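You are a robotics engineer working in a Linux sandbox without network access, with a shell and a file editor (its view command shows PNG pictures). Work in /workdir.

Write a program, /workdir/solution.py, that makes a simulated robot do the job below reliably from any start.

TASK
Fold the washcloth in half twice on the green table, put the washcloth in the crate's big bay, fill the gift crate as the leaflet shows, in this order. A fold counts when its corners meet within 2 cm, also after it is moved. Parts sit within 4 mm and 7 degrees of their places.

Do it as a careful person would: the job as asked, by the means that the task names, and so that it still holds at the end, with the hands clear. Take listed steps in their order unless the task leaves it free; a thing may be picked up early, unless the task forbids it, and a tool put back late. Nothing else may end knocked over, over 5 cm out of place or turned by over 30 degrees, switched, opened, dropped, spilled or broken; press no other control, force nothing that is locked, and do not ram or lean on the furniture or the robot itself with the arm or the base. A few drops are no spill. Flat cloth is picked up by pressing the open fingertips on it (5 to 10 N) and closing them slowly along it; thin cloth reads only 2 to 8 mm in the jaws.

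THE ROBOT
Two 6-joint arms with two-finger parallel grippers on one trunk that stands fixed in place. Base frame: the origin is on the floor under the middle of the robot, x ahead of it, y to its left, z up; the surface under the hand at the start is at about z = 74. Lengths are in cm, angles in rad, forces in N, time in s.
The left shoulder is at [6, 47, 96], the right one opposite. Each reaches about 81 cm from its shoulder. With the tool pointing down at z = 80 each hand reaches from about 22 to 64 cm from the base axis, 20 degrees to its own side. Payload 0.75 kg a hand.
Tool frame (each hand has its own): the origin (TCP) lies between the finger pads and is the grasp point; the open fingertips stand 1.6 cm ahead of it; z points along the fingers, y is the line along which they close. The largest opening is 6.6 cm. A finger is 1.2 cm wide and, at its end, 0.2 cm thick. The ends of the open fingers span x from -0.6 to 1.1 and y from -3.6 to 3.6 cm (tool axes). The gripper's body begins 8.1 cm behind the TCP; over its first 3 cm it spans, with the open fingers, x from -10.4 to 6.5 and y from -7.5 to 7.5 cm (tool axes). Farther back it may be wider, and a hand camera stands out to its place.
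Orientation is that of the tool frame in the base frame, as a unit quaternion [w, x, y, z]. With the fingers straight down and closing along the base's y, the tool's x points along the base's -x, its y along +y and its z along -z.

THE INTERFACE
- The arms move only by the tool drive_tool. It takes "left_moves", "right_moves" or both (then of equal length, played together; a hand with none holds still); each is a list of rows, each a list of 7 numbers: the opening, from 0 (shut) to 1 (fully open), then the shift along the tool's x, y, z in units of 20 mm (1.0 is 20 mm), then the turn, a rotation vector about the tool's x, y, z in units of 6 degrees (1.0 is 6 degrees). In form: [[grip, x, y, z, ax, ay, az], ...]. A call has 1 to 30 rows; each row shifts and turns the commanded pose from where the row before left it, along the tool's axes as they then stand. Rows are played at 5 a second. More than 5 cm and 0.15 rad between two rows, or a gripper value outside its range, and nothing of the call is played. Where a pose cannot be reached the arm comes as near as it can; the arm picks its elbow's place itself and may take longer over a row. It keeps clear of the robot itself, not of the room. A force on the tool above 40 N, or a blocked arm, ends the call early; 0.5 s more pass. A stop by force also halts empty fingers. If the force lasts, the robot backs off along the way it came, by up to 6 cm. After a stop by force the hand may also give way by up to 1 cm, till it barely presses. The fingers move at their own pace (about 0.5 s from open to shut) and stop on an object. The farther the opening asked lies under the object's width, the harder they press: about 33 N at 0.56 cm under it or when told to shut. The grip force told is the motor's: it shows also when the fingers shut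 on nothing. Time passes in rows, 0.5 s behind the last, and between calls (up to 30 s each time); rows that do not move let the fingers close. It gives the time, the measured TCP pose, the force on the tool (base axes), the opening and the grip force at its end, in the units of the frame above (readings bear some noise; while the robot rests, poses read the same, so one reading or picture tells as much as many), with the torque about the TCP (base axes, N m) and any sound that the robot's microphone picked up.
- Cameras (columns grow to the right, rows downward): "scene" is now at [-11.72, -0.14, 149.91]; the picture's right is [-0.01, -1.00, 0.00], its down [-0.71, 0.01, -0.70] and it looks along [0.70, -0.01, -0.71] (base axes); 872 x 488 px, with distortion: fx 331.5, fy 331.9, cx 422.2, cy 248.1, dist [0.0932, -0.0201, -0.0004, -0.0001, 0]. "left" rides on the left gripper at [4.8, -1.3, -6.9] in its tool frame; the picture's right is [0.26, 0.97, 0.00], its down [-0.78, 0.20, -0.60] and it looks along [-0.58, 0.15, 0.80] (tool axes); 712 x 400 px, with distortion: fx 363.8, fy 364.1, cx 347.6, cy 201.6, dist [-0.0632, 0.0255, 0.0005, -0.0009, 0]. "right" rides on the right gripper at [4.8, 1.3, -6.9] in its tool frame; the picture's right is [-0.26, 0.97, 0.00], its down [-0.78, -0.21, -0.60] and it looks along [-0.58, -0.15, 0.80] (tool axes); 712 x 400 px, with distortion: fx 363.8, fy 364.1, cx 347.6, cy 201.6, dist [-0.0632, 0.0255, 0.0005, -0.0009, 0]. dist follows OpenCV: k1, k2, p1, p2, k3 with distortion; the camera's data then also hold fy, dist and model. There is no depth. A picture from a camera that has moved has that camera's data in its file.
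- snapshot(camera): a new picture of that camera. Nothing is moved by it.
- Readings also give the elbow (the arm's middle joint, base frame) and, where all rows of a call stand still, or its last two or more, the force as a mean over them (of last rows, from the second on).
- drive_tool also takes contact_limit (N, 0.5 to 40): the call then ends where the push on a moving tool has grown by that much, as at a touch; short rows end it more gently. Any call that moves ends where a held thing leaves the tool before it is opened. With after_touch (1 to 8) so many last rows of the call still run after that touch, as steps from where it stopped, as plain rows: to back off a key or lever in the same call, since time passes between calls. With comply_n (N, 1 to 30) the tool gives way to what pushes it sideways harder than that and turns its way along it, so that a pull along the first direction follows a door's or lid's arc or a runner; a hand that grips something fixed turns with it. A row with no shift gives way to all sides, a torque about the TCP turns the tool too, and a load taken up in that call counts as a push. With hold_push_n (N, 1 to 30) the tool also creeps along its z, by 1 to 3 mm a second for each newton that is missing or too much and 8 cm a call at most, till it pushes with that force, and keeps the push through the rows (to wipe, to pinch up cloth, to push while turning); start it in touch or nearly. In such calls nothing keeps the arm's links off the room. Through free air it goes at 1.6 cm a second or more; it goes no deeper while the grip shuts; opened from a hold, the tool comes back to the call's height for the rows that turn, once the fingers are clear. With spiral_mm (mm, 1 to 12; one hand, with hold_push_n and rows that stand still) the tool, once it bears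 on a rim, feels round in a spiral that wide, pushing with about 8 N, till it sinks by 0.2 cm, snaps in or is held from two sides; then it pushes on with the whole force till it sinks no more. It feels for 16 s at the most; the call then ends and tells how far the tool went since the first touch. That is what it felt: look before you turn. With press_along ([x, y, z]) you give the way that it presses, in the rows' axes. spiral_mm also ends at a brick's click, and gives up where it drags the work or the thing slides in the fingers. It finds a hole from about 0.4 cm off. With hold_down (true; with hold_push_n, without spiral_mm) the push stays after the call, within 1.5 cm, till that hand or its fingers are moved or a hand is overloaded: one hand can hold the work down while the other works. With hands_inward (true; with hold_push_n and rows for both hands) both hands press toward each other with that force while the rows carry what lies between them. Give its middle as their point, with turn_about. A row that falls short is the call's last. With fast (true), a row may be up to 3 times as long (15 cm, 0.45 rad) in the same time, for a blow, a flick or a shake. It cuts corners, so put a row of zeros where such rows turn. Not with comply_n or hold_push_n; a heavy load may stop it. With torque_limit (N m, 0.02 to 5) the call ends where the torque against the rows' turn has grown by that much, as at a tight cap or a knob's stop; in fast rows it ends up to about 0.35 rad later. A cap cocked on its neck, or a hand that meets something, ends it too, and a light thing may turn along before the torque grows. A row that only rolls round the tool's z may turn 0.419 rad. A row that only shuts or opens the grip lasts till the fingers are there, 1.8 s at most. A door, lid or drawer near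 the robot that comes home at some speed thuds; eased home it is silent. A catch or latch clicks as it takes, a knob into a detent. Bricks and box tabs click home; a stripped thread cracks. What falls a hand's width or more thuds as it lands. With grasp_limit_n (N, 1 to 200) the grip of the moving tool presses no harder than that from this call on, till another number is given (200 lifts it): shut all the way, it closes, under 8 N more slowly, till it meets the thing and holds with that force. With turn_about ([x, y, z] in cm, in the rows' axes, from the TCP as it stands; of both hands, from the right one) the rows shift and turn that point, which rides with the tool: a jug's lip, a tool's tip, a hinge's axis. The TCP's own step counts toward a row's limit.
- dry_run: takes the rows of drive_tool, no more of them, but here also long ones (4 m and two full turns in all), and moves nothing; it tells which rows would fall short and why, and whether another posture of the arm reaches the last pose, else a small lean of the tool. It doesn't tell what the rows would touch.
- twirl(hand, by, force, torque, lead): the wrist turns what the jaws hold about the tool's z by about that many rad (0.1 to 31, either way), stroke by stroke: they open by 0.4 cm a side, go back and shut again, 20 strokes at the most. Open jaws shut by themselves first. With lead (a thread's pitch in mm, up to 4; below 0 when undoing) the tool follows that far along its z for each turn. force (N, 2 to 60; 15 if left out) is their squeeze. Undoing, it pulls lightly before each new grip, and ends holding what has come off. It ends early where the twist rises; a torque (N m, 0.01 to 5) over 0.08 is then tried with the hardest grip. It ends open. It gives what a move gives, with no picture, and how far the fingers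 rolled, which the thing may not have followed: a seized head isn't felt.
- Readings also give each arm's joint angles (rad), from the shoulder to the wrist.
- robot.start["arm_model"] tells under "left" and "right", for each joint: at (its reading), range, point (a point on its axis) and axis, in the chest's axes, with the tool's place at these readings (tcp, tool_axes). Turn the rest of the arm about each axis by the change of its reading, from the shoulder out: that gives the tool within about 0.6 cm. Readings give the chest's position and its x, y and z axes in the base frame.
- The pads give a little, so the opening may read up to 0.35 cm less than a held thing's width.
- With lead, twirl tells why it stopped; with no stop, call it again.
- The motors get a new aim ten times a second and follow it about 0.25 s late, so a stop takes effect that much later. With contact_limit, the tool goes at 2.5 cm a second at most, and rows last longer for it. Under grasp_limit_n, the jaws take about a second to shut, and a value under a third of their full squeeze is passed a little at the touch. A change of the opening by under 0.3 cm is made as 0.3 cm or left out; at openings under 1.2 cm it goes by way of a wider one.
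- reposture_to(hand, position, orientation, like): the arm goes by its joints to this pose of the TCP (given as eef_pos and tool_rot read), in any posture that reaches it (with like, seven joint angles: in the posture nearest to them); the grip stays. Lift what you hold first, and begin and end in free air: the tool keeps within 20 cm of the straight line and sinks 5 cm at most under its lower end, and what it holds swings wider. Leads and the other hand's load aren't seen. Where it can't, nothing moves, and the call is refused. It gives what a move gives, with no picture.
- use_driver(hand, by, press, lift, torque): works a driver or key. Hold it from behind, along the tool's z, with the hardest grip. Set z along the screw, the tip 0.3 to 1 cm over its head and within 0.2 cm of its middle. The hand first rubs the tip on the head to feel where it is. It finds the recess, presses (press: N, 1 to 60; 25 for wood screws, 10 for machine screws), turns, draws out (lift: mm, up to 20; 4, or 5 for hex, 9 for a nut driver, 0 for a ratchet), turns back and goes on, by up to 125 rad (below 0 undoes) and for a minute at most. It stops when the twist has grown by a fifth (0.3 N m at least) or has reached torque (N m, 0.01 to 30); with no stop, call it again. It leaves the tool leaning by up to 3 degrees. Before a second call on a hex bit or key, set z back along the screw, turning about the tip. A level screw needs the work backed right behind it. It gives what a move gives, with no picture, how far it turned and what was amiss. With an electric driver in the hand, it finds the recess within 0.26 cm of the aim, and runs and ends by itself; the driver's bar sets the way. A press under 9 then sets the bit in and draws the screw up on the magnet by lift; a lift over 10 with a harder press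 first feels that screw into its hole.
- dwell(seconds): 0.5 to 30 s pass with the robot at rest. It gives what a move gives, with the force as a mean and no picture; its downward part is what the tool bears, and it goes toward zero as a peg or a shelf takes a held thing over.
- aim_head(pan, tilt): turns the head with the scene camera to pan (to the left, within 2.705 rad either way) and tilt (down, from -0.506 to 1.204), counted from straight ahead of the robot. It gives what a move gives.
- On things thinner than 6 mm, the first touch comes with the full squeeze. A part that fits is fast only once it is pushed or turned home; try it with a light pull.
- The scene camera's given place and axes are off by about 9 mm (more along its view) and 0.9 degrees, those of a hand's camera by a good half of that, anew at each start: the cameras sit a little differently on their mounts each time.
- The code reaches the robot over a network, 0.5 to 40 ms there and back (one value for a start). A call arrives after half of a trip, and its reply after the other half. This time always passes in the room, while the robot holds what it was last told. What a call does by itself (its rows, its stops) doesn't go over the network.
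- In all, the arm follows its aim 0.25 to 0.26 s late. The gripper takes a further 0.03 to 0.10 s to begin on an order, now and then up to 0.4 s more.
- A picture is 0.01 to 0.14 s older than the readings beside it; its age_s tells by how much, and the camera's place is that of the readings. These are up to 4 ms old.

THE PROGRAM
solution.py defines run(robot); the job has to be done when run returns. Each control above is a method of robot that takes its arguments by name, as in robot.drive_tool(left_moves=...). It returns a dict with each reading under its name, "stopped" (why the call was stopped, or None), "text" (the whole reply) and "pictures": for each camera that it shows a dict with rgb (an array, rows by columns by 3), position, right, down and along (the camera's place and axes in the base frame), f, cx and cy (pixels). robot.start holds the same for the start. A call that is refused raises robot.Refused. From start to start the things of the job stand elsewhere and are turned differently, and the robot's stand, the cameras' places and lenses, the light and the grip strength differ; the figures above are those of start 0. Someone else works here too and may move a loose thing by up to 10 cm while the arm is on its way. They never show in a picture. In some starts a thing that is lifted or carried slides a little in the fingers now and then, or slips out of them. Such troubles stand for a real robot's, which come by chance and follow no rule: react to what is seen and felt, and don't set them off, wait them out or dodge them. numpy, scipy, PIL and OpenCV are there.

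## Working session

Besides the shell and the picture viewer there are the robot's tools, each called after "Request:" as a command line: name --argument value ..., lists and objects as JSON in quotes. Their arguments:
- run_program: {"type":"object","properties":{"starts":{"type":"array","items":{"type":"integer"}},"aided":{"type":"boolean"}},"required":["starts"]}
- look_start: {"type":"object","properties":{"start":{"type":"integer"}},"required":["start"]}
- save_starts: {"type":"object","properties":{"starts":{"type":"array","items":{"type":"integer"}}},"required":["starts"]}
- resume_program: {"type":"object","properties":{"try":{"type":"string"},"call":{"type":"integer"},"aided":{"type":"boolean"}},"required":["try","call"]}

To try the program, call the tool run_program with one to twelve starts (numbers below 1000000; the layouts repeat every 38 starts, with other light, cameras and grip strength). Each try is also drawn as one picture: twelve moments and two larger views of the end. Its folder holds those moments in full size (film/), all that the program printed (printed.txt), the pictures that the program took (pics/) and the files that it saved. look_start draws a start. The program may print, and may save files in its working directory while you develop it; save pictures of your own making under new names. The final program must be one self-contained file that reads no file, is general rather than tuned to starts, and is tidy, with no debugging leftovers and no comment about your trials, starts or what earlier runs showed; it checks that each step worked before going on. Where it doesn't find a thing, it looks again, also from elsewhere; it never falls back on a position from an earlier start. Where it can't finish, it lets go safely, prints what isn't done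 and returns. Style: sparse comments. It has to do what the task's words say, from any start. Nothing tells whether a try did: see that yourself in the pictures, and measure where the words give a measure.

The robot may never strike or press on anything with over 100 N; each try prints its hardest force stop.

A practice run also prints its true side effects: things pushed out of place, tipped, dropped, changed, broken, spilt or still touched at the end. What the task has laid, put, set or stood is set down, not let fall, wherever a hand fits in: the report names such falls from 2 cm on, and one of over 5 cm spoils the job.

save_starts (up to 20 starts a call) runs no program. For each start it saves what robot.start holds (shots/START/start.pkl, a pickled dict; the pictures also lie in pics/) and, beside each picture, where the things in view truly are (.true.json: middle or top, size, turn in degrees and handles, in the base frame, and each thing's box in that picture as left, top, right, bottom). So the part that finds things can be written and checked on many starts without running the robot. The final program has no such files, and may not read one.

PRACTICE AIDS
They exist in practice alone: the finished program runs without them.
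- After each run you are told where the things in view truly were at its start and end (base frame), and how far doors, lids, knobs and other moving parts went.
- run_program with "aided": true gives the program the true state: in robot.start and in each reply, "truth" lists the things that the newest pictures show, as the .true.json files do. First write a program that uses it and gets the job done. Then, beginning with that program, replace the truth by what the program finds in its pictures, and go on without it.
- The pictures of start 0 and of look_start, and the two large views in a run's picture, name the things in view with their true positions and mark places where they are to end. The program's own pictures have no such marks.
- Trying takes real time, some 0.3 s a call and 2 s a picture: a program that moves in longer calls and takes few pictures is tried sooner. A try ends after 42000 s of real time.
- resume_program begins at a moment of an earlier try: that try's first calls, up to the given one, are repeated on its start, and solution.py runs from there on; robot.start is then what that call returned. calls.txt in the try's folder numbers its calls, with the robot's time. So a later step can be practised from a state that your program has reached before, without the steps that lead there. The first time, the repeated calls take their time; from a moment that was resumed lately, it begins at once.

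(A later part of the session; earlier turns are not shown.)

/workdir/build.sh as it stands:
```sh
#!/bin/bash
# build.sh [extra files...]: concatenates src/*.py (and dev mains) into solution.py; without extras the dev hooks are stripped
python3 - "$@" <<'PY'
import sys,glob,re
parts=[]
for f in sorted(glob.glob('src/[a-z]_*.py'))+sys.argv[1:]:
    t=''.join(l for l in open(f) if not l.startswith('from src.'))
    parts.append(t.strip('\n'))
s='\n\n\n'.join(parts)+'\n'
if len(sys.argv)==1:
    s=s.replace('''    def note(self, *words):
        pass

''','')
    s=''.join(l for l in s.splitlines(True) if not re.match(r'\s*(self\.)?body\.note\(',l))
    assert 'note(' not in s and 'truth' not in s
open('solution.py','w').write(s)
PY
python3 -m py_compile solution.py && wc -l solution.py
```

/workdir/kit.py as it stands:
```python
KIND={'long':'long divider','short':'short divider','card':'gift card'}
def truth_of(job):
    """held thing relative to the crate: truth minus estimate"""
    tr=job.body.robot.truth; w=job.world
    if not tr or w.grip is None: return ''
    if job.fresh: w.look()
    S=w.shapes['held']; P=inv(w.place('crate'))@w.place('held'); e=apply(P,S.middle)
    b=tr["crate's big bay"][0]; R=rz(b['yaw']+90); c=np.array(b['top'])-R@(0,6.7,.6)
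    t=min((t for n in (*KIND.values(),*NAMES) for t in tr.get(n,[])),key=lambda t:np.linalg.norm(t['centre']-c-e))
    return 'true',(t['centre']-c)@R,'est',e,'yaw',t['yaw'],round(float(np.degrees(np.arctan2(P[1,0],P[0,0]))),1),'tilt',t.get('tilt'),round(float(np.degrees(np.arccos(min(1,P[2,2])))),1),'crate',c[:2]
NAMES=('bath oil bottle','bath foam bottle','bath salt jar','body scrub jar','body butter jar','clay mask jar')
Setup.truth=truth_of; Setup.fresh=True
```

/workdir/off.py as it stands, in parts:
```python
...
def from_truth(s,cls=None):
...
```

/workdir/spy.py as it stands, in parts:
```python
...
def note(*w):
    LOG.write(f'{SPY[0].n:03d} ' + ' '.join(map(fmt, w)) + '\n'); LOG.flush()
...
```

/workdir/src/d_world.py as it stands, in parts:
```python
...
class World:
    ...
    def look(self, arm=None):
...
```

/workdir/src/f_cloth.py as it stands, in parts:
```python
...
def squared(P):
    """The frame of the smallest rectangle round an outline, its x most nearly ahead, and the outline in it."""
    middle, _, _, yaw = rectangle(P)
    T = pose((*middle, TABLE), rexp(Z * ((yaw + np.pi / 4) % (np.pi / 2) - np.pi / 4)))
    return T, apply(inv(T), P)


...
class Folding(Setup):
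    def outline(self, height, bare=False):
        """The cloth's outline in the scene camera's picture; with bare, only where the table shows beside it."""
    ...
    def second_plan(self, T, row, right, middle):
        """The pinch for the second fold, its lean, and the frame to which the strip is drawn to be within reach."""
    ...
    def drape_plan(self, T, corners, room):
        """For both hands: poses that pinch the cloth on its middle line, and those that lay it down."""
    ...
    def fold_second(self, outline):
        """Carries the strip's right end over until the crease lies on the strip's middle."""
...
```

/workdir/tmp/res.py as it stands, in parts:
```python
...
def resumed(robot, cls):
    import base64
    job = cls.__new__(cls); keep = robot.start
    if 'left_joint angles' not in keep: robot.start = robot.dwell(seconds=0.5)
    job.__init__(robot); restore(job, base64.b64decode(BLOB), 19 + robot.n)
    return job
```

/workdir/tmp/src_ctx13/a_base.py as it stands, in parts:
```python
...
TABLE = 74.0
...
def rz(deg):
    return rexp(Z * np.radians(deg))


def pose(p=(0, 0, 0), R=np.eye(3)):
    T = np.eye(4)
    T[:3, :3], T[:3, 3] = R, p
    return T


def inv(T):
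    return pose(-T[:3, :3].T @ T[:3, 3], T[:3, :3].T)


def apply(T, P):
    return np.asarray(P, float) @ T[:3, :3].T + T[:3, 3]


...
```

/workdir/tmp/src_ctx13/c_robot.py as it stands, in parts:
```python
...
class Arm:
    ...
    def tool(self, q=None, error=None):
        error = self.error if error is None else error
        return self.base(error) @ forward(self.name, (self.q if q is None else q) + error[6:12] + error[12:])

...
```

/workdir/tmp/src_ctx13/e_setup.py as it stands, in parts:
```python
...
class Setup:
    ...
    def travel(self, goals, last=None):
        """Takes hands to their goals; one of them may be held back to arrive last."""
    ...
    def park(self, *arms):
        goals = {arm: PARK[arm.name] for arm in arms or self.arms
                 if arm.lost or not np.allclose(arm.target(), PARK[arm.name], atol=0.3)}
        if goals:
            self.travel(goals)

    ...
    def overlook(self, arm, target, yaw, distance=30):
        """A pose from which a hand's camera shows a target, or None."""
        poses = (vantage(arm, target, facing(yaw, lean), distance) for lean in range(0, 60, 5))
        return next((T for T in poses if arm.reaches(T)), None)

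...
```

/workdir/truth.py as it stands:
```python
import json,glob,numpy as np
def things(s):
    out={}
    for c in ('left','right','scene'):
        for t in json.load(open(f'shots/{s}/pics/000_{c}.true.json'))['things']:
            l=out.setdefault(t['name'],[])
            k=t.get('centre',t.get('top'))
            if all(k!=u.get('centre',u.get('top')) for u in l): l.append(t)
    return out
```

```bash
cd /workdir
cp -r src tmp/src_ctx14; cat runs/085_start52/log.txt | cut -c1-220 | head -80; cat full.py spy.py | head -150; cat t57.py
```

```text
007 wide 0.30 1.00 6.85 (1.00 6.80)
007 wide 1 1.00 6.80 (1.00 6.46)
007 observe crate None 1.00 6.46 [-1.06  0.73  0.89  0.02 -0.01  0.01]
007 observe rack None 0.87 0.11 [-0.09 -0.36  0.04  0.    0.    0.01]
007 jar orange [ 57.5 -39.5  74. ] 1.09
007 fit [ 57.8  -39.67  73.99] 0.93
007 jar blue [ 58.5 -48.5  74. ] 1.11
007 fit [ 58.54 -48.28  73.97] 0.92
007 jar pink [ 63.5 -14.5  74. ] 1.11
007 fit [ 64.08 -14.58  74.01] 0.84
007 jar green [ 62.  -24.5  74. ] 1.18
007 fit [ 61.72 -24.5   73.97] 0.88
007 jar white [ 52. -22.  74.] 1.09
007 fit [ 52.81 -21.81  74.01] 0.94
007 jar black [ 71.  -47.5  74. ] 1.02
007 fit [ 70.85 -47.46  73.97] 0.92
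009 observe rack left 0.80 1.27 [-0.94  0.29 -0.12 -0.    0.    0.04]
010 observe crate right 0.98 3.13 [ 1.24  0.14  0.06 -0.02 -0.03  0.01]
012 observe rack left 0.83 0.88 [ 0.14  0.07  0.13  0.   -0.01  0.  ]
013 observe crate right 0.97 1.71 [ 0.15 -0.04 -0.02 -0.   -0.   -0.  ]
015 wide 0.30 0.72 1.41 (0.72 1.96)
015 observe rack left 0.72 1.41 [ 0.02 -0.13  0.09 -0.    0.    0.  ]
016 observe crate right 1.00 0.90 [ 0.07  0.12 -0.06  0.   -0.    0.  ]
019 observe crate left 0.99 1.21 [-0.05  0.15 -0.21  0.   -0.    0.  ]
019 DONE finding things 27.00
019 CHECKPOINT s0 call 19
021 observe crate None 1.00 0.07 [ 0.01 -0.01  0.01  0.   -0.   -0.  ]
021 observe rack None 0.86 0.06 [-0.03 -0.01  0.01  0.    0.    0.  ]
021 jar orange [ 58.2  -38.87  74.  ] 1.11
021 fit [ 58.31 -38.84  73.98] 0.91
021 jar blue [ 58.94 -47.48  74.  ] 1.15
021 fit [ 59.09 -47.44  73.98] 0.94
021 jar pink [ 64.08 -13.78  74.  ] 1.09
021 fit [ 64.41 -13.71  74.  ] 0.85
021 jar green [ 62.12 -23.7   74.  ] 1.18
021 fit [ 62.09 -23.65  73.98] 0.88
021 jar white [ 52.81 -21.41  74.  ] 1.17
021 fit [ 53.19 -21.02  73.99] 0.96
021 jar black [ 71.65 -46.66  74.  ] 1.10
021 fit [ 71.43 -46.55  73.97] 0.92
022 cloth [40.73  6.88] [30.61 29.77]
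022 CORNERS before fold_first [26.1 22.1 74.3 25.3 -7.4 74.3 54.6 -7.9 74.4 55.9 21.  74.3] xy [29.51 41.38 29.82 29.3  41.75 28.93] 3d 41.75
022 CHECKPOINT pre_fold_first call 22
026 observe crate None 1.00 1.40 [ 0.12 -1.23  0.    0.   -0.    0.  ]
026 observe rack None 0.85 0.02 [-0.01 -0.    0.01  0.    0.   -0.  ]
026 jar orange [ 58.31 -38.84  74.  ] 1.12
026 fit [ 58.31 -38.84  73.98] 0.90
026 jar blue [ 59.09 -47.44  74.  ] 1.14
026 fit [ 59.1  -47.46  73.97] 0.94
026 jar pink [ 64.01 -13.71  74.  ] 1.10
026 fit [ 64.39 -13.72  74.  ] 0.85
026 jar green [ 62.09 -23.65  74.  ] 1.18
026 fit [ 62.08 -23.66  73.98] 0.87
026 jar white [ 52.79 -21.42  74.  ] 1.17
026 fit [ 53.19 -21.03  73.99] 0.93
026 jar black [ 71.43 -46.55  74.  ] 1.04
026 fit [ 71.39 -46.55  73.98] 0.92
027 cloth [40.72  6.88] [30.61 29.76]
027 CORNERS before fold_first [26.1 22.1 74.3 25.3 -7.4 74.3 54.6 -7.9 74.4 55.9 21.  74.3] xy [29.51 41.38 29.82 29.3  41.75 28.93] 3d 41.75
027 CHECKPOINT pre_fold_first call 27
035 pinch None (([-0.65  0.8  -0.04] 0.40) ([-0.9  -0.3   0.23] 0.40))
038 lifted None (0.40 0.38)
040 off middle [-0.02  0.2 ] [[ -0.36   9.93   3.92] [ -0.15 -10.65   3.86]]
045 observe crate None 1.00 0.01 [ 0. -0.  0.  0. -0. -0.]
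045 observe rack None 0.85 0.02 [-0.01 -0.    0.01  0.    0.    0.  ]
045 jar orange [ 58.31 -38.84  74.  ] 1.12
045 fit [ 58.3  -38.84  73.98] 0.92
045 jar blue [ 59.1  -47.46  74.  ] 1.14
045 fit [ 59.09 -47.45  73.97] 0.93
045 jar pink [ 63.99 -13.72  74.  ] 1.10
045 fit [ 64.38 -13.72  74.  ] 0.84
045 jar green [ 62.08 -23.66  74.  ] 1.17
045 fit [ 62.07 -23.65  73.98] 0.88
045 jar white [ 52.79 -21.43  74.  ] 1.18
045 fit [ 53.18 -21.03  73.99] 0.94
045 jar black [ 71.39 -46.55  74.  ] 1.03
045 fit [ 71.39 -46.54  73.98] 0.92
046 cloth [40.69  5.04] [15.82 31.24]
046 CORNERS before fold_second [45.3 20.  74.3 47.7 -9.7 74.4 48.3 -8.2 74.9 45.9 21.4 74.8] xy [29.8  28.36  1.52  1.62 31.15 29.7 ] 3d 31.15
046 CHECKPOINT pre_fold_second call 46
Setup.fresh=False
def tc(job,tag):
    t=job.body.robot.truth.get('washcloth',[{}])[0]; C=np.array(t.get('own_corners',np.zeros((4,3))))
    D=C[:,None]-C; note('CORNERS',tag,C.ravel(),'xy',np.linalg.norm(D[...,:2],axis=2)[np.triu_indices(4,1)],'3d',np.linalg.norm(D,axis=2).max())
def traced(job):
    for name in ('fold_first','fold_second','stow'):
        def wrap(f,name=name):
            def g(*a,**k):
                tc(job,'before '+name); checkpoint(job,'pre_'+name); f(*a,**k)
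            return g
        setattr(job,name,wrap(getattr(job,name)))
def do_steps(job,first=0,skip=(),last=99):
    traced(job)
    for k,(name,step,*a) in enumerate(job.steps()):
        if k<first or k in skip or k>last: continue
        try: step(*a)
        except (Trouble,job.body.robot.Refused) as e:
            note('TROUBLE',name,e); print('TROUBLE',name,e); checkpoint(job,f'trouble{k}'); job.let_go()
            if k in (0,2,3,4): return
        if k==1: tc(job,'end')
        note('DONE',name,job.body.robot.last['time']); checkpoint(job,f's{k}')
import pickle, time, traceback, os
np.set_printoptions(precision=2, suppress=True, linewidth=220)
LOG = open('log.txt', 'w'); TIMES = open('times.txt', 'w')
def fmt(w):
    if isinstance(w, (float, np.floating)): return f'{w:.2f}'
    if isinstance(w, np.ndarray): return np.array2string(w, precision=2).replace('\n', '')
    if isinstance(w, (list, tuple)): return '(' + ' '.join(map(fmt, w)) + ')'
    return str(w)
class Spy:
    def __init__(s, robot): s.r, s.start, s.Refused, s.n, s.last, s.truth = robot, robot.start, robot.Refused, 0, robot.start, {}; s.keep(robot.start)
    def keep(s, r):
        t = r.get('truth')
        if t:
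            new = {}
            for x in (t['things'] if isinstance(t, dict) else t): new.setdefault(x['name'], []).append(x)
            s.truth.update(new)
    def __getattr__(s, name):
        def f(**k):
            s.n += 1; t0 = time.time()
            try: r = getattr(s.r, name)(**k)
            except s.Refused as e:
                note('REFUSED', name, e); raise
            s.keep(r); TIMES.write(f"{s.n} {name} {r.get('time', 0):.1f} {time.time() - t0:.1f} {time.time() % 1e4:.0f}\n"); TIMES.flush()
            if 'time' in r: s.last = r
            if r.get('stopped'): note('STOPPED', name, r['stopped'])
            return r
        return f
SPY = [None]
def note(*w):
    LOG.write(f'{SPY[0].n:03d} ' + ' '.join(map(fmt, w)) + '\n'); LOG.flush()
Body.note = lambda self, *w: note(*w)
def checkpoint(job, tag):
    r = job.body.robot; job.body.robot = None
    pickle.dump(job.__dict__, open(f'cp_{tag}.pkl', 'wb')) if False else pickle.dump(dump(job), open(f'cp_{tag}.pkl', 'wb'))
    job.body.robot = r; note('CHECKPOINT', tag, 'call', r.n)
def dump(job):
    import copy
    plain = lambda o: {k: v for k, v in o.__dict__.items() if is_plain(v)}
    return dict(job=plain(job), world=plain(job.world), body=plain(job.body), arms=[plain(a) for a in job.arms], holder=job.world.holder and job.world.holder.name, shapes={k:(v.boxes,v.tubes,v.step) for k,v in job.world.shapes.items()})
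def is_plain(v):
    if isinstance(v, dict): return all(is_plain(k) and is_plain(x) for k, x in v.items())
    if isinstance(v, (list, tuple, set)): return all(map(is_plain, v))
    return v is None or isinstance(v, (np.ndarray, np.generic, str, int, float, bool))
def restore(job, path, call):
    d = pickle.loads(path); d['body'].pop('robot', None)
    if len(d['world']['x'])==48: d['world']['x']=np.r_[d['world']['x'],np.zeros(6)]; d['world']['cov']=np.pad(d['world']['cov'],(0,6)); d['world']['tones']=d['body'].pop('tones')
    for k,v in d.get('shapes',{}).items(): job.world.shapes[k]=Shape(*v)
    job.__dict__.update(d['job']); job.world.__dict__.update(d['world']); job.body.__dict__.update(d['body'])
    for a, x in zip(job.arms, d['arms']):
        a.__dict__.update(x); a.error = job.world.x[PARTS[a.name]]
    job.world.holder=getattr(job,d['holder']) if d.get('holder') else None
    job.body.robot.n = call
def guarded(f):
    def run(robot):
        SPY[0] = Spy(robot)
        try: f(SPY[0])
        except Exception:
            LOG.write(traceback.format_exc()); LOG.flush(); print(traceback.format_exc()[-300:])
    return run
from off import *
import src.f_cloth as F
from multiprocessing import Pool
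def one(s):
    job,t=from_truth(s,Job); w=job.world; w.front=w.x[6]-14.8
    C=np.array(t['washcloth'][0]['own_corners']); P=np.vstack([np.linspace(a,b,60) for a,b in zip(C,np.roll(C,-1,0))])
    T,Q=squared(P); corners=np.array([Q[np.argmax(Q[:,:2]@d),:2] for d in ((-1, 1), (-1, -1), (1, -1), (1, 1))])
    out=[]; nudges=0
    while True:
        gap=job.rack_gap(P).min()
        try:
            if gap<.7 and nudges<2: raise Cramped()
            plan=job.drape_plan(T,corners,(.5,.2,-.5,-.5)[nudges]); break
        except Cramped:
            if nudges==3: return s,out,'FAIL'
            if gap<(.7 if nudges else 4):
                rack=w.place('rack'); pin = P[np.argmin(job.rack_gap(P))] - 22 * Y
                poses = {job.left: rack @ tip_pose(vec(7, 1.7, 1.4), facing(90, 5)), job.right: tip_pose(pin, facing(0, 10))}
                out.append(('rack',round(gap,1),[(a.reaches(U) and a.reaches(shifted(U,6*Z)),round(job.room(a,a.joints(shifted(U,Z)),3,(),False),1)) for a,U in poses.items()],round(apart(*(a.hull(a.joints(U),3) for a,U in poses.items())),1)))
                w.x[10]+=2.7
            else: out.append('crate'); w.x[7]-=1.8
            nudges+=1
    U=plan[job.left][1][-1]; V=plan[job.right][1][-1]
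    return s,out,((U[:3,3]+V[:3,3])/2).round(1),round(np.degrees(np.arctan2(*(U-V)[:2,3]))),round(np.linalg.norm((U-V)[:3,3]),1)
if __name__=='__main__':
    with Pool(2) as p:
        for r in p.imap(one,range(38)): print(*r,flush=True)
```

```bash
cd /workdir && cat src/e_setup.py src/i_job.py
```

```text
from src.d_world import *


# Getting ready

PLATFORM = Shape([(-30, 18.3, -60, 60, 0, 83.1, "black")], step=50)
PARK = {name: pose((32, 50 * side, 99), DOWN) for name, side in SIDE.items()}
PANS = (-0.1, 0.3, -0.5)


def facing(yaw, lean=0.0):
    """Fingers down, camera looking toward yaw; a lean swings the fingertips that way."""
    return rz(yaw) @ ry(-lean) @ DOWN


def tip_pose(p, R):
    return pose(p - 1.6 * R[:, 2], R)


def bearing(arm, p):
    d = vec(*p[:2]) - shoulder(arm.name)[:2]
    return np.degrees(np.arctan2(d[1], d[0]))


def vantage(arm, target, R, distance, spot=(0, -0.3)):
    """The tool's pose from which the hand's camera shows a target at a spot of its picture."""
    return pose(target - distance * R @ arm.mount[:3, :3] @ unit(vec(*spot, 1)) - R @ arm.mount[:3, 3], R)


def apart(one, other):
    """The distance between two arms' hulls."""
    (P, r), (Q, s) = one, other
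    thin = cKDTree(P[r == 0]).query(Q)[0] - s
    thick = np.linalg.norm(P[r > 0][:, None] - Q, axis=2) - r[r > 0][:, None] - s
    return min(thin.min(), thick.min())


class Setup:
    def __init__(self, robot):
        self.body = Body(robot)
        self.world = World(self.body)
        self.left, self.right = self.arms = self.body.arms
        self.pan = None

    def room(self, arm, q, width=None, without=(), floor=True):
        P, radius = arm.hull(q, width)
        return min(self.world.clearance(P, radius, without, floor), (PLATFORM.distance(P) - radius).min())

    def fits(self, arm, poses, width=None, without=(), least=0.3):
        """Tells whether an arm reaches all the poses and touches nothing there but the table."""
        return all(arm.reaches(T, 0.02) for T in poses) and all(
            self.room(arm, arm.joints(T), width, without, False) > least for T in poses)

    def raised(self, arm, T, height):
        """Joint angles for a pose higher up, and nearer or more upright where it has to be."""
        back = unit((shoulder(arm.name) - T[:3, 3]) * (1, 1, 0))
        up = shifted(T, Z * max(0, height - T[2, 3]))
        upright = pose(up[:3, 3], rexp(np.cross(T[:3, 2], -Z)) @ T[:3, :3])
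        poses = (shifted(blend(up, upright, t), back * d) for d in range(0, 20, 2) for t in (0, 0.3, 0.6, 1))
        return arm.joints(next((U for U in poses if arm.reaches(U)), T))

    def route(self, arm, goal):
        """The lowest of a few ways to a goal that keeps clear of things."""
        here, end = arm.target(), arm.joints(goal)
        ends = [(T[:3, 3], self.room(arm, q)) for T, q in ((here, arm.aim), (goal, end))]
        ways = []
        for height in (0, 84, 89, 94, 100, 107):
            stops = [arm.aim] + [self.raised(arm, T, height) for T in (here, goal) if T[2, 3] < height - 1] + [end]
            spare = min(self.room(arm, q) - min(
                [2.0] + [room - 0.2 + 0.15 * np.linalg.norm(arm.tool(q)[:3, 3] - p) for p, room in ends])
                for a, b in zip(stops, stops[1:]) for q in arm.swing(b, a, step=2.0))
            ways.append((spare, [q for a, b in zip(stops, stops[1:]) for q in arm.swing(b, a, step=4.0, turn=0.135)]))
            if spare >= 0:
                break
        spare, path = max(ways, key=lambda way: way[0])
        if spare < -1.0:
            raise Trouble(f"the {arm.name} arm has no free way")
        return path

    def travel(self, goals, last=None):
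        """Takes hands to their goals; one of them may be held back to arrive last."""
        for _ in range(3):
            for arm in goals:
                if arm.lost:
                    self.body.anchor(arm)
            paths = {arm: arm.eased(self.route(arm, goal)) for arm, goal in goals.items()}
            if last:
                wait = max(len(path) for arm, path in paths.items() if arm is not last) + 4 - len(paths[last])
                paths[last] = [last.aim] * wait + paths[last]
            stopped = self.body.play(paths)
            if not stopped:
                return
            if "left the tool" in stopped:
                raise Slip("something has slipped out of the fingers")
            self.body.play({arm: arm.swing(arm.aim + (0, -0.07, -0.03, 0, 0.1, 0), step=0.9) for arm in goals})
        raise Trouble(f"an arm was stopped on its way ({stopped})")

    def sweep(self, keys, step=1.5, **options):
        """Moves hands in step with each other along straight lines through their poses."""
        paths = {arm: [] for arm in keys}
        chains = {arm: [arm.target(), *poses] for arm, poses in keys.items()}
        for legs in zip(*(zip(chain, chain[1:]) for chain in chains.values())):
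            moves = np.array([untwist(inv(A) @ B) for A, B in legs])
            n = int(max(np.linalg.norm(moves[:, :3], axis=1).max() / step,
                        np.linalg.norm(moves[:, 3:], axis=1).max() / 0.12)) + 1
            for arm, (A, B) in zip(keys, legs):
                paths[arm] += [arm.joints(blend(A, B, (i + 1) / n)) for i in range(n)]
        return self.body.play(paths, **options)

    def park(self, *arms):
        goals = {arm: PARK[arm.name] for arm in arms or self.arms
                 if arm.lost or not np.allclose(arm.target(), PARK[arm.name], atol=0.3)}
        if goals:
            self.travel(goals)

    def gaze(self, pan):
        if pan != self.pan:
            self.pan = pan
            self.body.call("aim_head", pan=pan, tilt=0.85)

    def overlook(self, arm, target, yaw, distance=30):
        """A pose from which a hand's camera shows a target, or None."""
        poses = (vantage(arm, target, facing(yaw, lean), distance) for lean in range(0, 60, 5))
        return next((T for T in poses if arm.reaches(T)), None)

    def other_views(self):
        """Pictures from ever more places, for something that did not show."""
        for arm, x, y in ((self.right, 66, -45), (self.right, 64, -18), (self.right, 40, -33), (self.left, 45, 33),
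                          (self.left, 58, 8)):
            T = self.overlook(arm, vec(x, y, TABLE + 3), bearing(arm, (x, y)), 36)
            if T is not None:
                self.park(*(other for other in self.arms if other is not arm))
                self.travel({arm: T})
                yield self.world.look(arm)
        self.park()
        for pan in (*PANS[1:], PANS[0]):
            self.gaze(pan)
            yield self.world.look()

    def survey(self):
        """With both hands parked, sees where everything stands now. Gives the jars that do not show."""
        world = self.world
        self.park()
        self.gaze(PANS[0])
        view = world.look()
        lost = [name for name in ("crate", "rack") if not world.track(view, name) and name not in world.found]
        if world.front is None:
            world.find_table(view)
        if world.leaflet is None:
            world.find_leaflet(view)
        missing = [paint for paint in JARS if paint not in world.packed and not world.find_jar(view, paint)]
        for name in lost:
            if not any(world.find(view, name) for view in self.other_views()):
                raise Trouble(f"the {name} was not found")
        return missing

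    def inspect(self, views):
        """Lets hands look at the crate or the rack: views gives each a name, a target and a heading."""
        goals = {arm: self.overlook(arm, target, yaw) for arm, (_, target, yaw) in views.items()}
        goals = {arm: T for arm, T in goals.items() if T is not None}
        if goals:
            self.travel(goals)
        for arm in goals:
            self.world.observe(self.world.look(arm), views[arm][0])

    def prepare(self):
        """Finds the things, and learns from several views how far the cameras and arms are off."""
        world = self.world
        self.park()
        for arm in self.arms:
            for yaw in (25, -25, None):
                if arm.fit_mount(world.look(arm)):
                    break
                if yaw is None:
                    raise Trouble(f"the {arm.name} camera does not show the fingers")
                self.travel({arm: pose((40, 35 * arm.side, 96), facing(yaw, -15))})
        self.survey()
        crate, rack = (apply(world.place(name), 3 * Z) for name in ("crate", "rack"))
        for yaw in (0, 80, -80):
            self.inspect({self.left: ("rack", rack, -yaw), self.right: ("crate", crate, yaw)})
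        self.park(self.right)
        self.inspect({self.left: ("crate", crate + 10 * Y, -70)})
        world.leaflet = None
from src.h_jars import *


# The job

class Job(Packing):
    def steps(self):
        plates = [(name, self.pack_plate, index) for index, name in enumerate(
            ("the long divider", "the first short divider", "the second short divider", "the gift card"))]
        jars = [(f"the {paint} jar", self.pack_jar, paint) for paint in JARS]
        return [("finding things", self.prepare), ("the washcloth", self.pack_cloth), *plates[:3], *jars, plates[3],
                ("clearing the hands", self.park)]

    def set_down(self, arm):
        """Lowers what a hand holds onto the nearest free spot of the table."""
        world, T = self.world, arm.target()
        if world.holder is arm and arm.width > 0.04:
            low = shifted(T, Z * (TABLE - apply(T, arm.load)[:, 2].min()))
            shifts = (table_spots(world.front + 6, 64, -45, 45, 3) - low[:3, 3]) * (1, 1, 0)
            poses = (shifted(low, d) for d in shifts[np.argsort(np.linalg.norm(shifts, axis=1))])
            goal = next((U for U in poses if self.fits(arm, [U, shifted(U, 4 * Z)], OPEN, least=1.5)), None)
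            if goal is not None:
                self.travel({arm: shifted(goal, 4 * Z)})
            self.body.play({arm: arm.line(low if goal is None else goal, step=0.5)}, contact_limit=15)

    def open_hand(self, arm):
        if self.world.holder is arm:
            self.world.drop()
        if arm.opening == 0:
            self.body.grip(arm, min(OPEN, arm.width + 1.2))
            self.body.go(arm, arm.target() @ pose(-7 * Z), step=1.8)

    def let_go(self):
        for arm, action in product(self.arms, (self.set_down, self.open_hand, self.park)):
            try:
                action(arm)
            except (Trouble, self.body.robot.Refused):
                continue


def run(robot):
    job = Job(robot)
    steps = job.steps()
    for done, (_, step, *arguments) in enumerate(steps):
        try:
            step(*arguments)
        except (Trouble, robot.Refused) as trouble:
            job.let_go()
            print(f"Stopped: {trouble}. Not done: {', '.join(name for name, *_ in steps[done:])}.")
            return
```

```bash
cd /workdir && sed -n 80,140p runs/085_start52/log.txt | grep -v -E "jar|fit|observe" | cut -c1-220; cat > t58.py <<'E'
from off import *
import src.f_cloth as F, sys
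from multiprocessing import Pool
F.DRAPE=eval(sys.argv[1])
def one(s):
    job,t=from_truth(s,Job); w=job.world; w.front=w.x[6]-14.8
    C=np.array(t['washcloth'][0]['own_corners']); P=np.vstack([np.linspace(a,b,60) for a,b in zip(C,np.roll(C,-1,0))])
    T,Q=squared(P); corners=np.array([Q[np.argmax(Q[:,:2]@d),:2] for d in ((-1, 1), (-1, -1), (1, -1), (1, 1))])
    nudges=0
    while True:
        try:
            plan=job.drape_plan(T,corners,-.5 if nudges else .5); break
        except Cramped:
            if nudges==2: return s,'FAIL'
            w.x[7]-=1.3; nudges+=1
    U=plan[job.left][1][-1]; V=plan[job.right][1][-1]
    m=(apply(U,1.6*Z)+apply(V,1.6*Z))/2; yaw=np.degrees(np.arctan2(*(U-V)[:2,3]))
    S=pose((*m[:2],TABLE),rz(-yaw)); p,lean,D=job.second_plan(S,6.8,-15.4,0)
    return s,nudges,m[:2].round(1),round(-yaw),round(np.linalg.norm((U-V)[:3,3]),1),'lean',lean,'pull',round(np.linalg.norm((D-S)[:3,3]),1)
if __name__=='__main__':
    with Pool(2) as p:
        for r in p.imap(one,range(38)): print(*r,flush=True)
E
time python3 t58.py "((19,15.8,12),(18,14.8,15),(9.6,11.8,50),(4.3,6,55),(0,1.2,30))" > tmp/a.txt; time python3 t58.py "((19,15.8,35),(18,14.8,42),(9.6,11.8,62),(4.3,6,58),(0,1.2,30))" > tmp/b.txt; paste tmp/a.txt tmp/b.txt | column -t -s$'\t'
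```

```text
046 CHECKPOINT pre_fold_second call 46
053 pinch None (([-0.62  0.13  0.04] 0.86))
055 lifted None (0.84)
057 drawn [-0.01  2.07  0.    0.    0.   -0.05] 1.21 -15.46 0.04
059 crease high 0.17 15.32
064 cloth [41.31  4.29] [16.18 15.64]
064 CORNERS before stow [46.9 11.4 74.3 45.9 11.8 76.4 47.1 12.4 75.4 47.6 12.8 74.8] xy [1.08 1.02 1.57 1.34 1.97 0.64] 3d 2.54
064 CHECKPOINT pre_stow call 64
073 pinch None (([-1.36  1.14  0.31] 1.35))
075 lifted None (1.31)
080 trailing [ 8.18 28.09  1.3 ] 18.36
082 REL held [ 8.67 16.07  1.5 ] top [-1.1 -0.9  2.4] 3rd [ 0.4 -0.5  1.6] 2nd [0.8 0.4 2. ] xy 2.30 3d 2.79 w 1.31
086 cloth [ 40.97 -22.99] [16.99 14.88]
086 CORNERS end [ 46.9 -15.3  75.4  45.9 -16.4  77.7  47.3 -15.8  77.1  47.6 -14.9  77.5] xy [1.49 0.64 0.81 1.52 2.27 0.95] 3d 2.74
086 DONE the washcloth 137.90
086 CHECKPOINT s1 call 86
086 REL end [ 8.77 16.07  1.4 ] top [-1.  -1.1  2.3] 3rd [ 0.4 -0.5  1.7] 2nd [0.7 0.4 2.1] xy 2.27 3d 2.74 w 6.42
real	1m28.468s
user	2m50.425s
sys	0m0.335s

real	0m56.620s
user	1m48.547s
sys	0m0.107s
bash: column: command not found
```

```bash
cd /workdir && paste tmp/a.txt tmp/b.txt; ls runs/085_start52/pics | head -50
```

```text
0 1 [33.5  4.5] 5 22.0 lean 5 pull 9.0	0 0 [42.5  5.8] 5 22.0 lean 25 pull 12.0
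1 1 [32.   5.7] 0 21.9 lean 5 pull 7.5	1 0 [41.   5.8] 5 21.9 lean 25 pull 10.5
2 0 [32. -3.] 0 21.9 lean 5 pull 0.0	2 0 [32. -3.] 0 21.9 lean 5 pull 0.0
3 0 [32. -3.] 0 21.9 lean 5 pull 0.0	3 0 [32. -3.] 0 21.9 lean 5 pull 0.0
4 0 [35.  -3.8] 5 21.9 lean 5 pull 1.5	4 0 [35.  -3.8] 5 21.9 lean 5 pull 1.5
5 0 [35.   1.6] 5 21.9 lean 5 pull 6.0	5 0 [35.   1.6] 5 21.9 lean 5 pull 6.0
6 0 [32. -3.] 0 21.9 lean 5 pull 0.0	6 0 [32. -3.] 0 21.9 lean 5 pull 0.0
7 0 [32.  7.] 0 21.9 lean 5 pull 9.0	7 0 [32.  7.] 0 21.9 lean 5 pull 9.0
8 0 [32.  7.] 0 21.9 lean 5 pull 9.0	8 0 [32.  7.] 0 21.9 lean 5 pull 9.0
9 0 [32.  7.] 0 22.1 lean 5 pull 9.0	9 0 [32.  7.] 0 22.1 lean 5 pull 9.0
10 1 [32.   5.3] 0 21.9 lean 5 pull 7.5	10 1 [39.5  4.1] 10 21.9 lean 15 pull 10.5
11 1 [33.5  4.9] 5 22.0 lean 5 pull 9.0	11 0 [39.5  7. ] 0 21.8 lean 15 pull 12.0
12 0 [32.  7.] 0 21.9 lean 5 pull 9.0	12 0 [32.  7.] 0 21.9 lean 5 pull 9.0
13 1 [33.5  6.1] -5 22.1 lean 5 pull 9.0	13 1 [33.5  6.1] -5 22.1 lean 5 pull 9.0
14 1 [33.5  4.7] 5 21.5 lean 5 pull 9.0	14 0 [36.5  3.8] 20 20.8 lean 15 pull 9.0
15 0 [35.   6.6] 0 22.0 lean 5 pull 10.5	15 0 [35.   6.2] 5 21.9 lean 5 pull 12.0
16 0 [32.  2.] 0 21.9 lean 5 pull 4.5	16 0 [32.  2.] 0 21.9 lean 5 pull 4.5
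17 0 [32.  7.] 0 21.9 lean 5 pull 9.0	17 0 [32.  7.] 0 21.9 lean 5 pull 9.0
18 0 [32.  2.] 0 21.9 lean 5 pull 4.5	18 0 [32.  2.] 0 21.9 lean 5 pull 4.5
19 0 [32.  7.] 0 21.9 lean 5 pull 9.0	19 0 [32.  7.] 0 21.9 lean 5 pull 9.0
20 1 [32.   4.9] 0 21.9 lean 5 pull 7.5	20 0 [38.   4.2] 15 21.8 lean 25 pull 7.5
21 0 [33.5  7.4] -5 22.1 lean 5 pull 10.5	21 0 [33.5  7.4] -5 22.1 lean 5 pull 10.5
22 0 [32. -3.] 0 21.9 lean 5 pull 0.0	22 0 [32. -3.] 0 21.9 lean 5 pull 0.0
23 0 [32.  7.] 0 21.9 lean 5 pull 9.0	23 0 [32.  7.] 0 21.9 lean 5 pull 9.0
24 0 [32.  7.] 0 21.9 lean 5 pull 9.0	24 0 [32.  7.] 0 21.9 lean 5 pull 9.0
25 0 [32. -3.] 0 21.9 lean 5 pull 0.0	25 0 [32. -3.] 0 21.9 lean 5 pull 0.0
26 0 [32. -3.] 0 21.9 lean 5 pull 0.0	26 0 [32. -3.] 0 21.9 lean 5 pull 0.0
27 1 [33.5  6.1] -5 21.8 lean 5 pull 9.0	27 1 [33.5  6.1] -5 21.8 lean 5 pull 9.0
28 0 [32.  7.] 0 21.9 lean 5 pull 9.0	28 0 [32.  7.] 0 21.9 lean 5 pull 9.0
29 0 [32.  7.] 0 22.0 lean 5 pull 9.0	29 0 [32.  7.] 0 22.0 lean 5 pull 9.0
30 1 [33.5  4.9] 5 22.0 lean 5 pull 9.0	30 0 [36.4  4. ] 20 21.3 lean 15 pull 9.0
31 0 [32.  7.] 0 21.9 lean 5 pull 9.0	31 0 [32.  7.] 0 21.9 lean 5 pull 9.0
32 0 [32.   6.6] 0 21.9 lean 5 pull 9.0	32 0 [33.5  6.2] 5 21.9 lean 5 pull 10.5
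33 1 [36.5 -0.1] 5 21.9 lean 5 pull 6.0	33 0 [41. -0.] 10 21.8 lean 5 pull 12.0
34 0 [32.   6.6] 0 21.9 lean 5 pull 9.0	34 0 [32.   6.6] 0 21.9 lean 5 pull 9.0
35 0 [32.  2.] 0 21.9 lean 5 pull 4.5	35 0 [32.  2.] 0 21.9 lean 5 pull 4.5
36 0 [32.  7.] 0 21.9 lean 5 pull 9.0	36 0 [32.  7.] 0 21.9 lean 5 pull 9.0
37 0 [32.  7.] 0 21.9 lean 5 pull 9.0	37 0 [32.  7.] 0 21.9 lean 5 pull 9.0
000_left.json
000_left.png
000_right.json
000_right.png
000_scene.json
000_scene.png
004_left.json
004_left.png
005_right.json
005_right.png
008_scene.json
008_scene.png
010_left.json
010_left.png
011_right.json
011_right.png
014_left.json
014_left.png
015_right.json
015_right.png
018_left.json
018_left.png
019_right.json
019_right.png
023_left.json
023_left.png
026_scene.json
026_scene.png
027_scene.json
027_scene.png
033_scene.json
033_scene.png
034_scene.json
034_scene.png
040_scene.json
040_scene.png
049_scene.json
049_scene.png
056_scene.json
056_scene.png
057_scene.json
057_scene.png
062_scene.json
062_scene.png
070_scene.json
070_scene.png
072_scene.json
072_scene.png
077_scene.json
077_scene.png
```

```bash
cd /workdir && cat pics.py; ls runs/085_start41/pics | grep scene.png; python3 pics.py 085_start52 2 4 049_scene:300,200,540,340 056_scene:300,200,540,340 057_scene:300,200,540,340 062_scene:300,200,540,340
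```

```text
import sys,glob,cv2
from dev import grid
# pics.py run cols scale names...
run=sorted(glob.glob('runs/'+sys.argv[1]+'*'))[0]; n=int(sys.argv[2]); k=float(sys.argv[3])
fs=[]
for a in sys.argv[4:] or ['']:
    crop=None
    if ':' in a: a,c=a.split(':'); crop=list(map(int,c.split(',')))
    for f in sorted(glob.glob(f'{run}/{a}.png' if '/' in a else f'{run}/pics/*{a}*.png')): fs.append((f,crop))
ims=[]
for f,c in fs:
    im=cv2.imread(f)
    if c: im=im[c[1]:c[3],c[0]:c[2]]
    im=cv2.resize(im,None,fx=k,fy=k,interpolation=cv2.INTER_AREA if k<1 else cv2.INTER_CUBIC)
    cv2.putText(im,f.split('/')[-1][:-4],(3,14),0,.45,(0,0,255),1); ims.append(im)
grid(ims,n); print(len(ims))
000_scene.png
008_scene.png
027_scene.png
028_scene.png
035_scene.png
044_scene.png
051_scene.png
052_scene.png
058_scene.png
066_scene.png
068_scene.png
070_scene.png
073_scene.png
075_scene.png
080_scene.png
081_scene.png
086_scene.png
094_scene.png
095_scene.png
097_scene.png
099_scene.png
102_scene.png
103_scene.png
4
```

View /workdir/tmp/m.png

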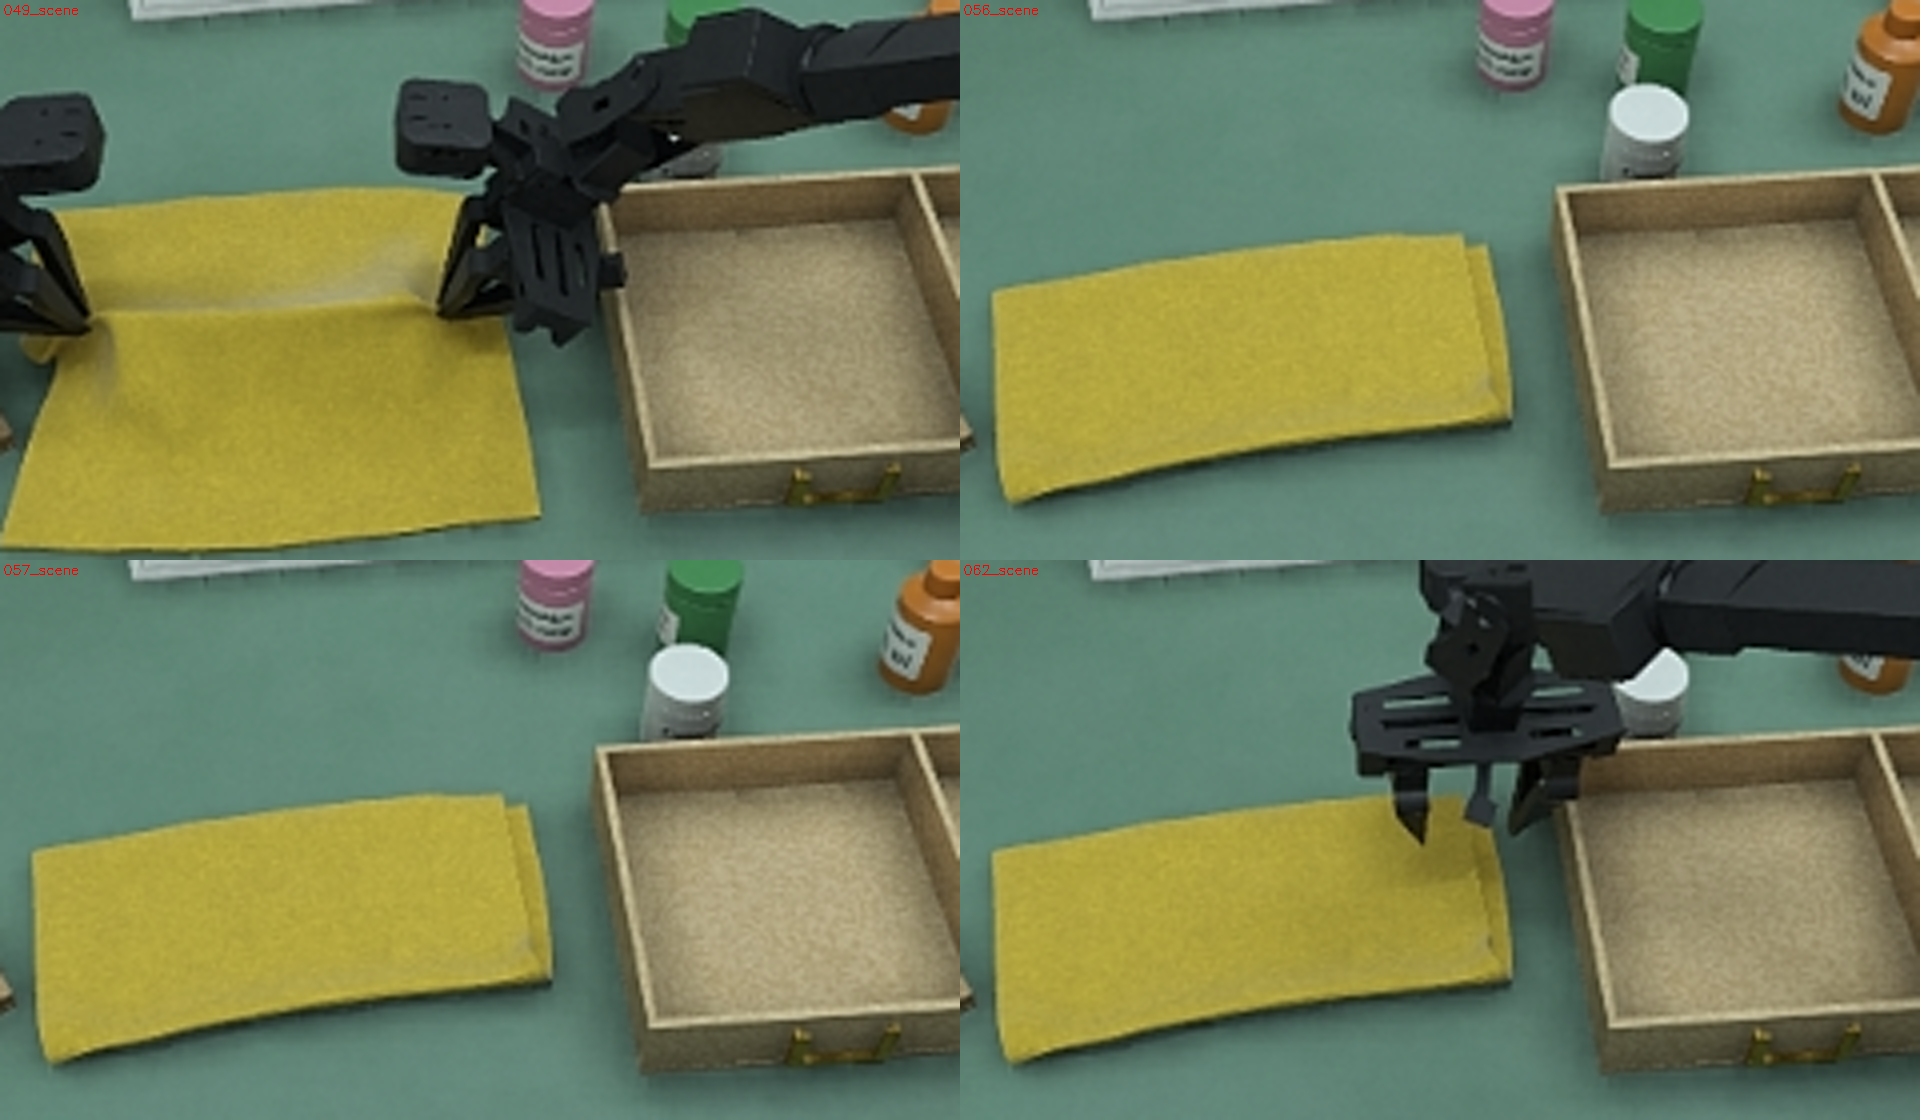

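```bash
cd /workdir && python3 pics.py 085_start52 2 4 070_scene:300,180,540,340 072_scene:300,180,540,340 077_scene:300,180,540,340 078_scene:300,180,540,340; ls runs/085_start52/pics | tail -22 | grep png
```

```text
4
070_scene.png
072_scene.png
077_scene.png
078_scene.png
085_scene.png
093_scene.png
094_scene.png
096_scene.png
098_scene.png
101_scene.png
102_scene.png
```

View /workdir/tmp/m.png

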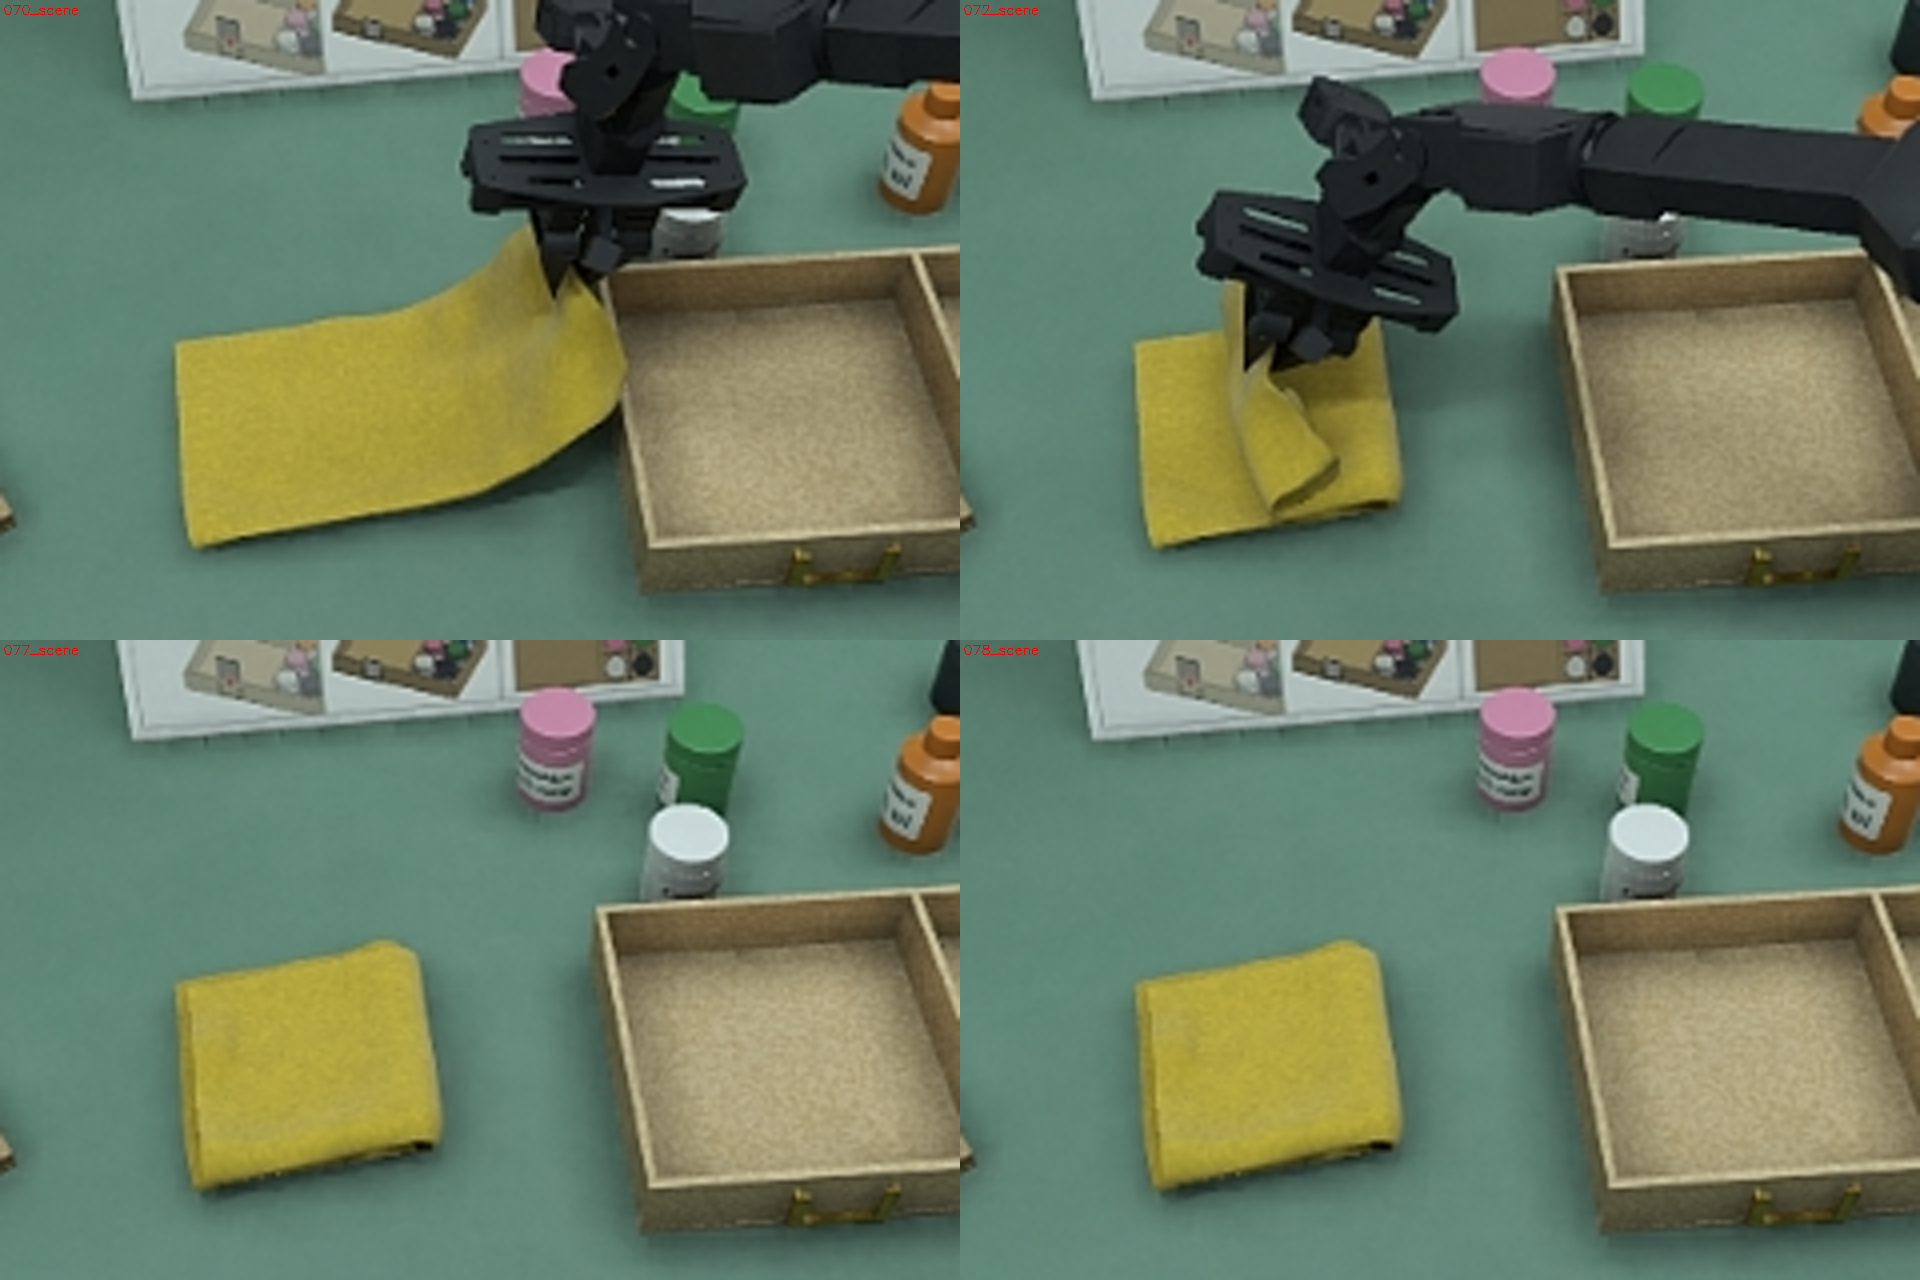

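```bash
cd /workdir && cat res.sh; grep -n "def resumed" -A12 kit.py; cat > m39.py <<'E'
def staged(job):
    F={}
    def show(tag,look=True):
        if look: job.world.look()
        t=job.body.robot.truth['washcloth'][0]; C=np.array(t['own_corners'])
        if 'o' not in F:
            d=C[:,:2]-C[:,:2].mean(0); lf=np.argsort(-d[:,1]); l,r=lf[:2],lf[2:]
            l,r=l[np.argsort(C[l,2])],r[np.argsort(-C[r,2])]; F['o']=[*l,*r]
            F['T']=squared(job.outline(.8))[0]
        C=apply(inv(F['T']),C[F['o']]); tip=apply(inv(F['T']),apply(job.right.tool(),1.6*Z))
        note('ST',tag,'bot',C[0],'2nd',C[1],'3rd',C[2],'top',C[3],'tip',tip,'top-3rd',C[3]-C[2],'w',job.right.width)
    return show
@guarded
def run(robot):
    job=resumed(robot,Job); show=staged(job); show('start')
    sw,rl,pl=job.sweep,job.release,job.body.play
    def play(paths,*a,**k):
        r=pl(paths,*a,**k)
        if job.right in paths and job.right.tool()[2,3]<88: show('play')
        return r
    job.body.play=play
    job.fold_second(job.outline(.8)); job.world.look(job.right); job.body.play=pl
    job.park(); show('parked')
    c=apply(inv(np.eye(4)),np.array(robot.truth['washcloth'][0]['own_corners']).mean(0))
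    T=job.overlook(job.left,c,-60,16); job.travel({job.left:T}); job.world.look(job.left)
E
./res.sh 085_start52 pre_fold_second && ./build.sh spy.py tmp/res.py kit.py full.py m39.py
```

```text
#!/bin/bash
# res.sh RUN tag : embeds a checkpoint in tmp/res.py
python3 - $1 $2 <<'PY'
import sys,glob,base64,re
d=sorted(glob.glob('runs/'+sys.argv[1]+'*'))[0]
n=re.findall(r'CHECKPOINT '+sys.argv[2]+r' call (\d+)',open(d+'/log.txt').read())[-1]
b=base64.b64encode(open(f'{d}/cp_{sys.argv[2]}.pkl','rb').read()).decode()
open('tmp/res.py','w').write(f'''BLOB = "{b}"
def resumed(robot, cls):
    import base64
    job = cls.__new__(cls); keep = robot.start
    if 'left_joint angles' not in keep: robot.start = robot.dwell(seconds=0.5)
    job.__init__(robot); restore(job, base64.b64decode(BLOB), {n} + robot.n)
    return job
''')
print('resume',d,'call',n)
PY
resume runs/085_start52 call 46
2380 solution.py
```

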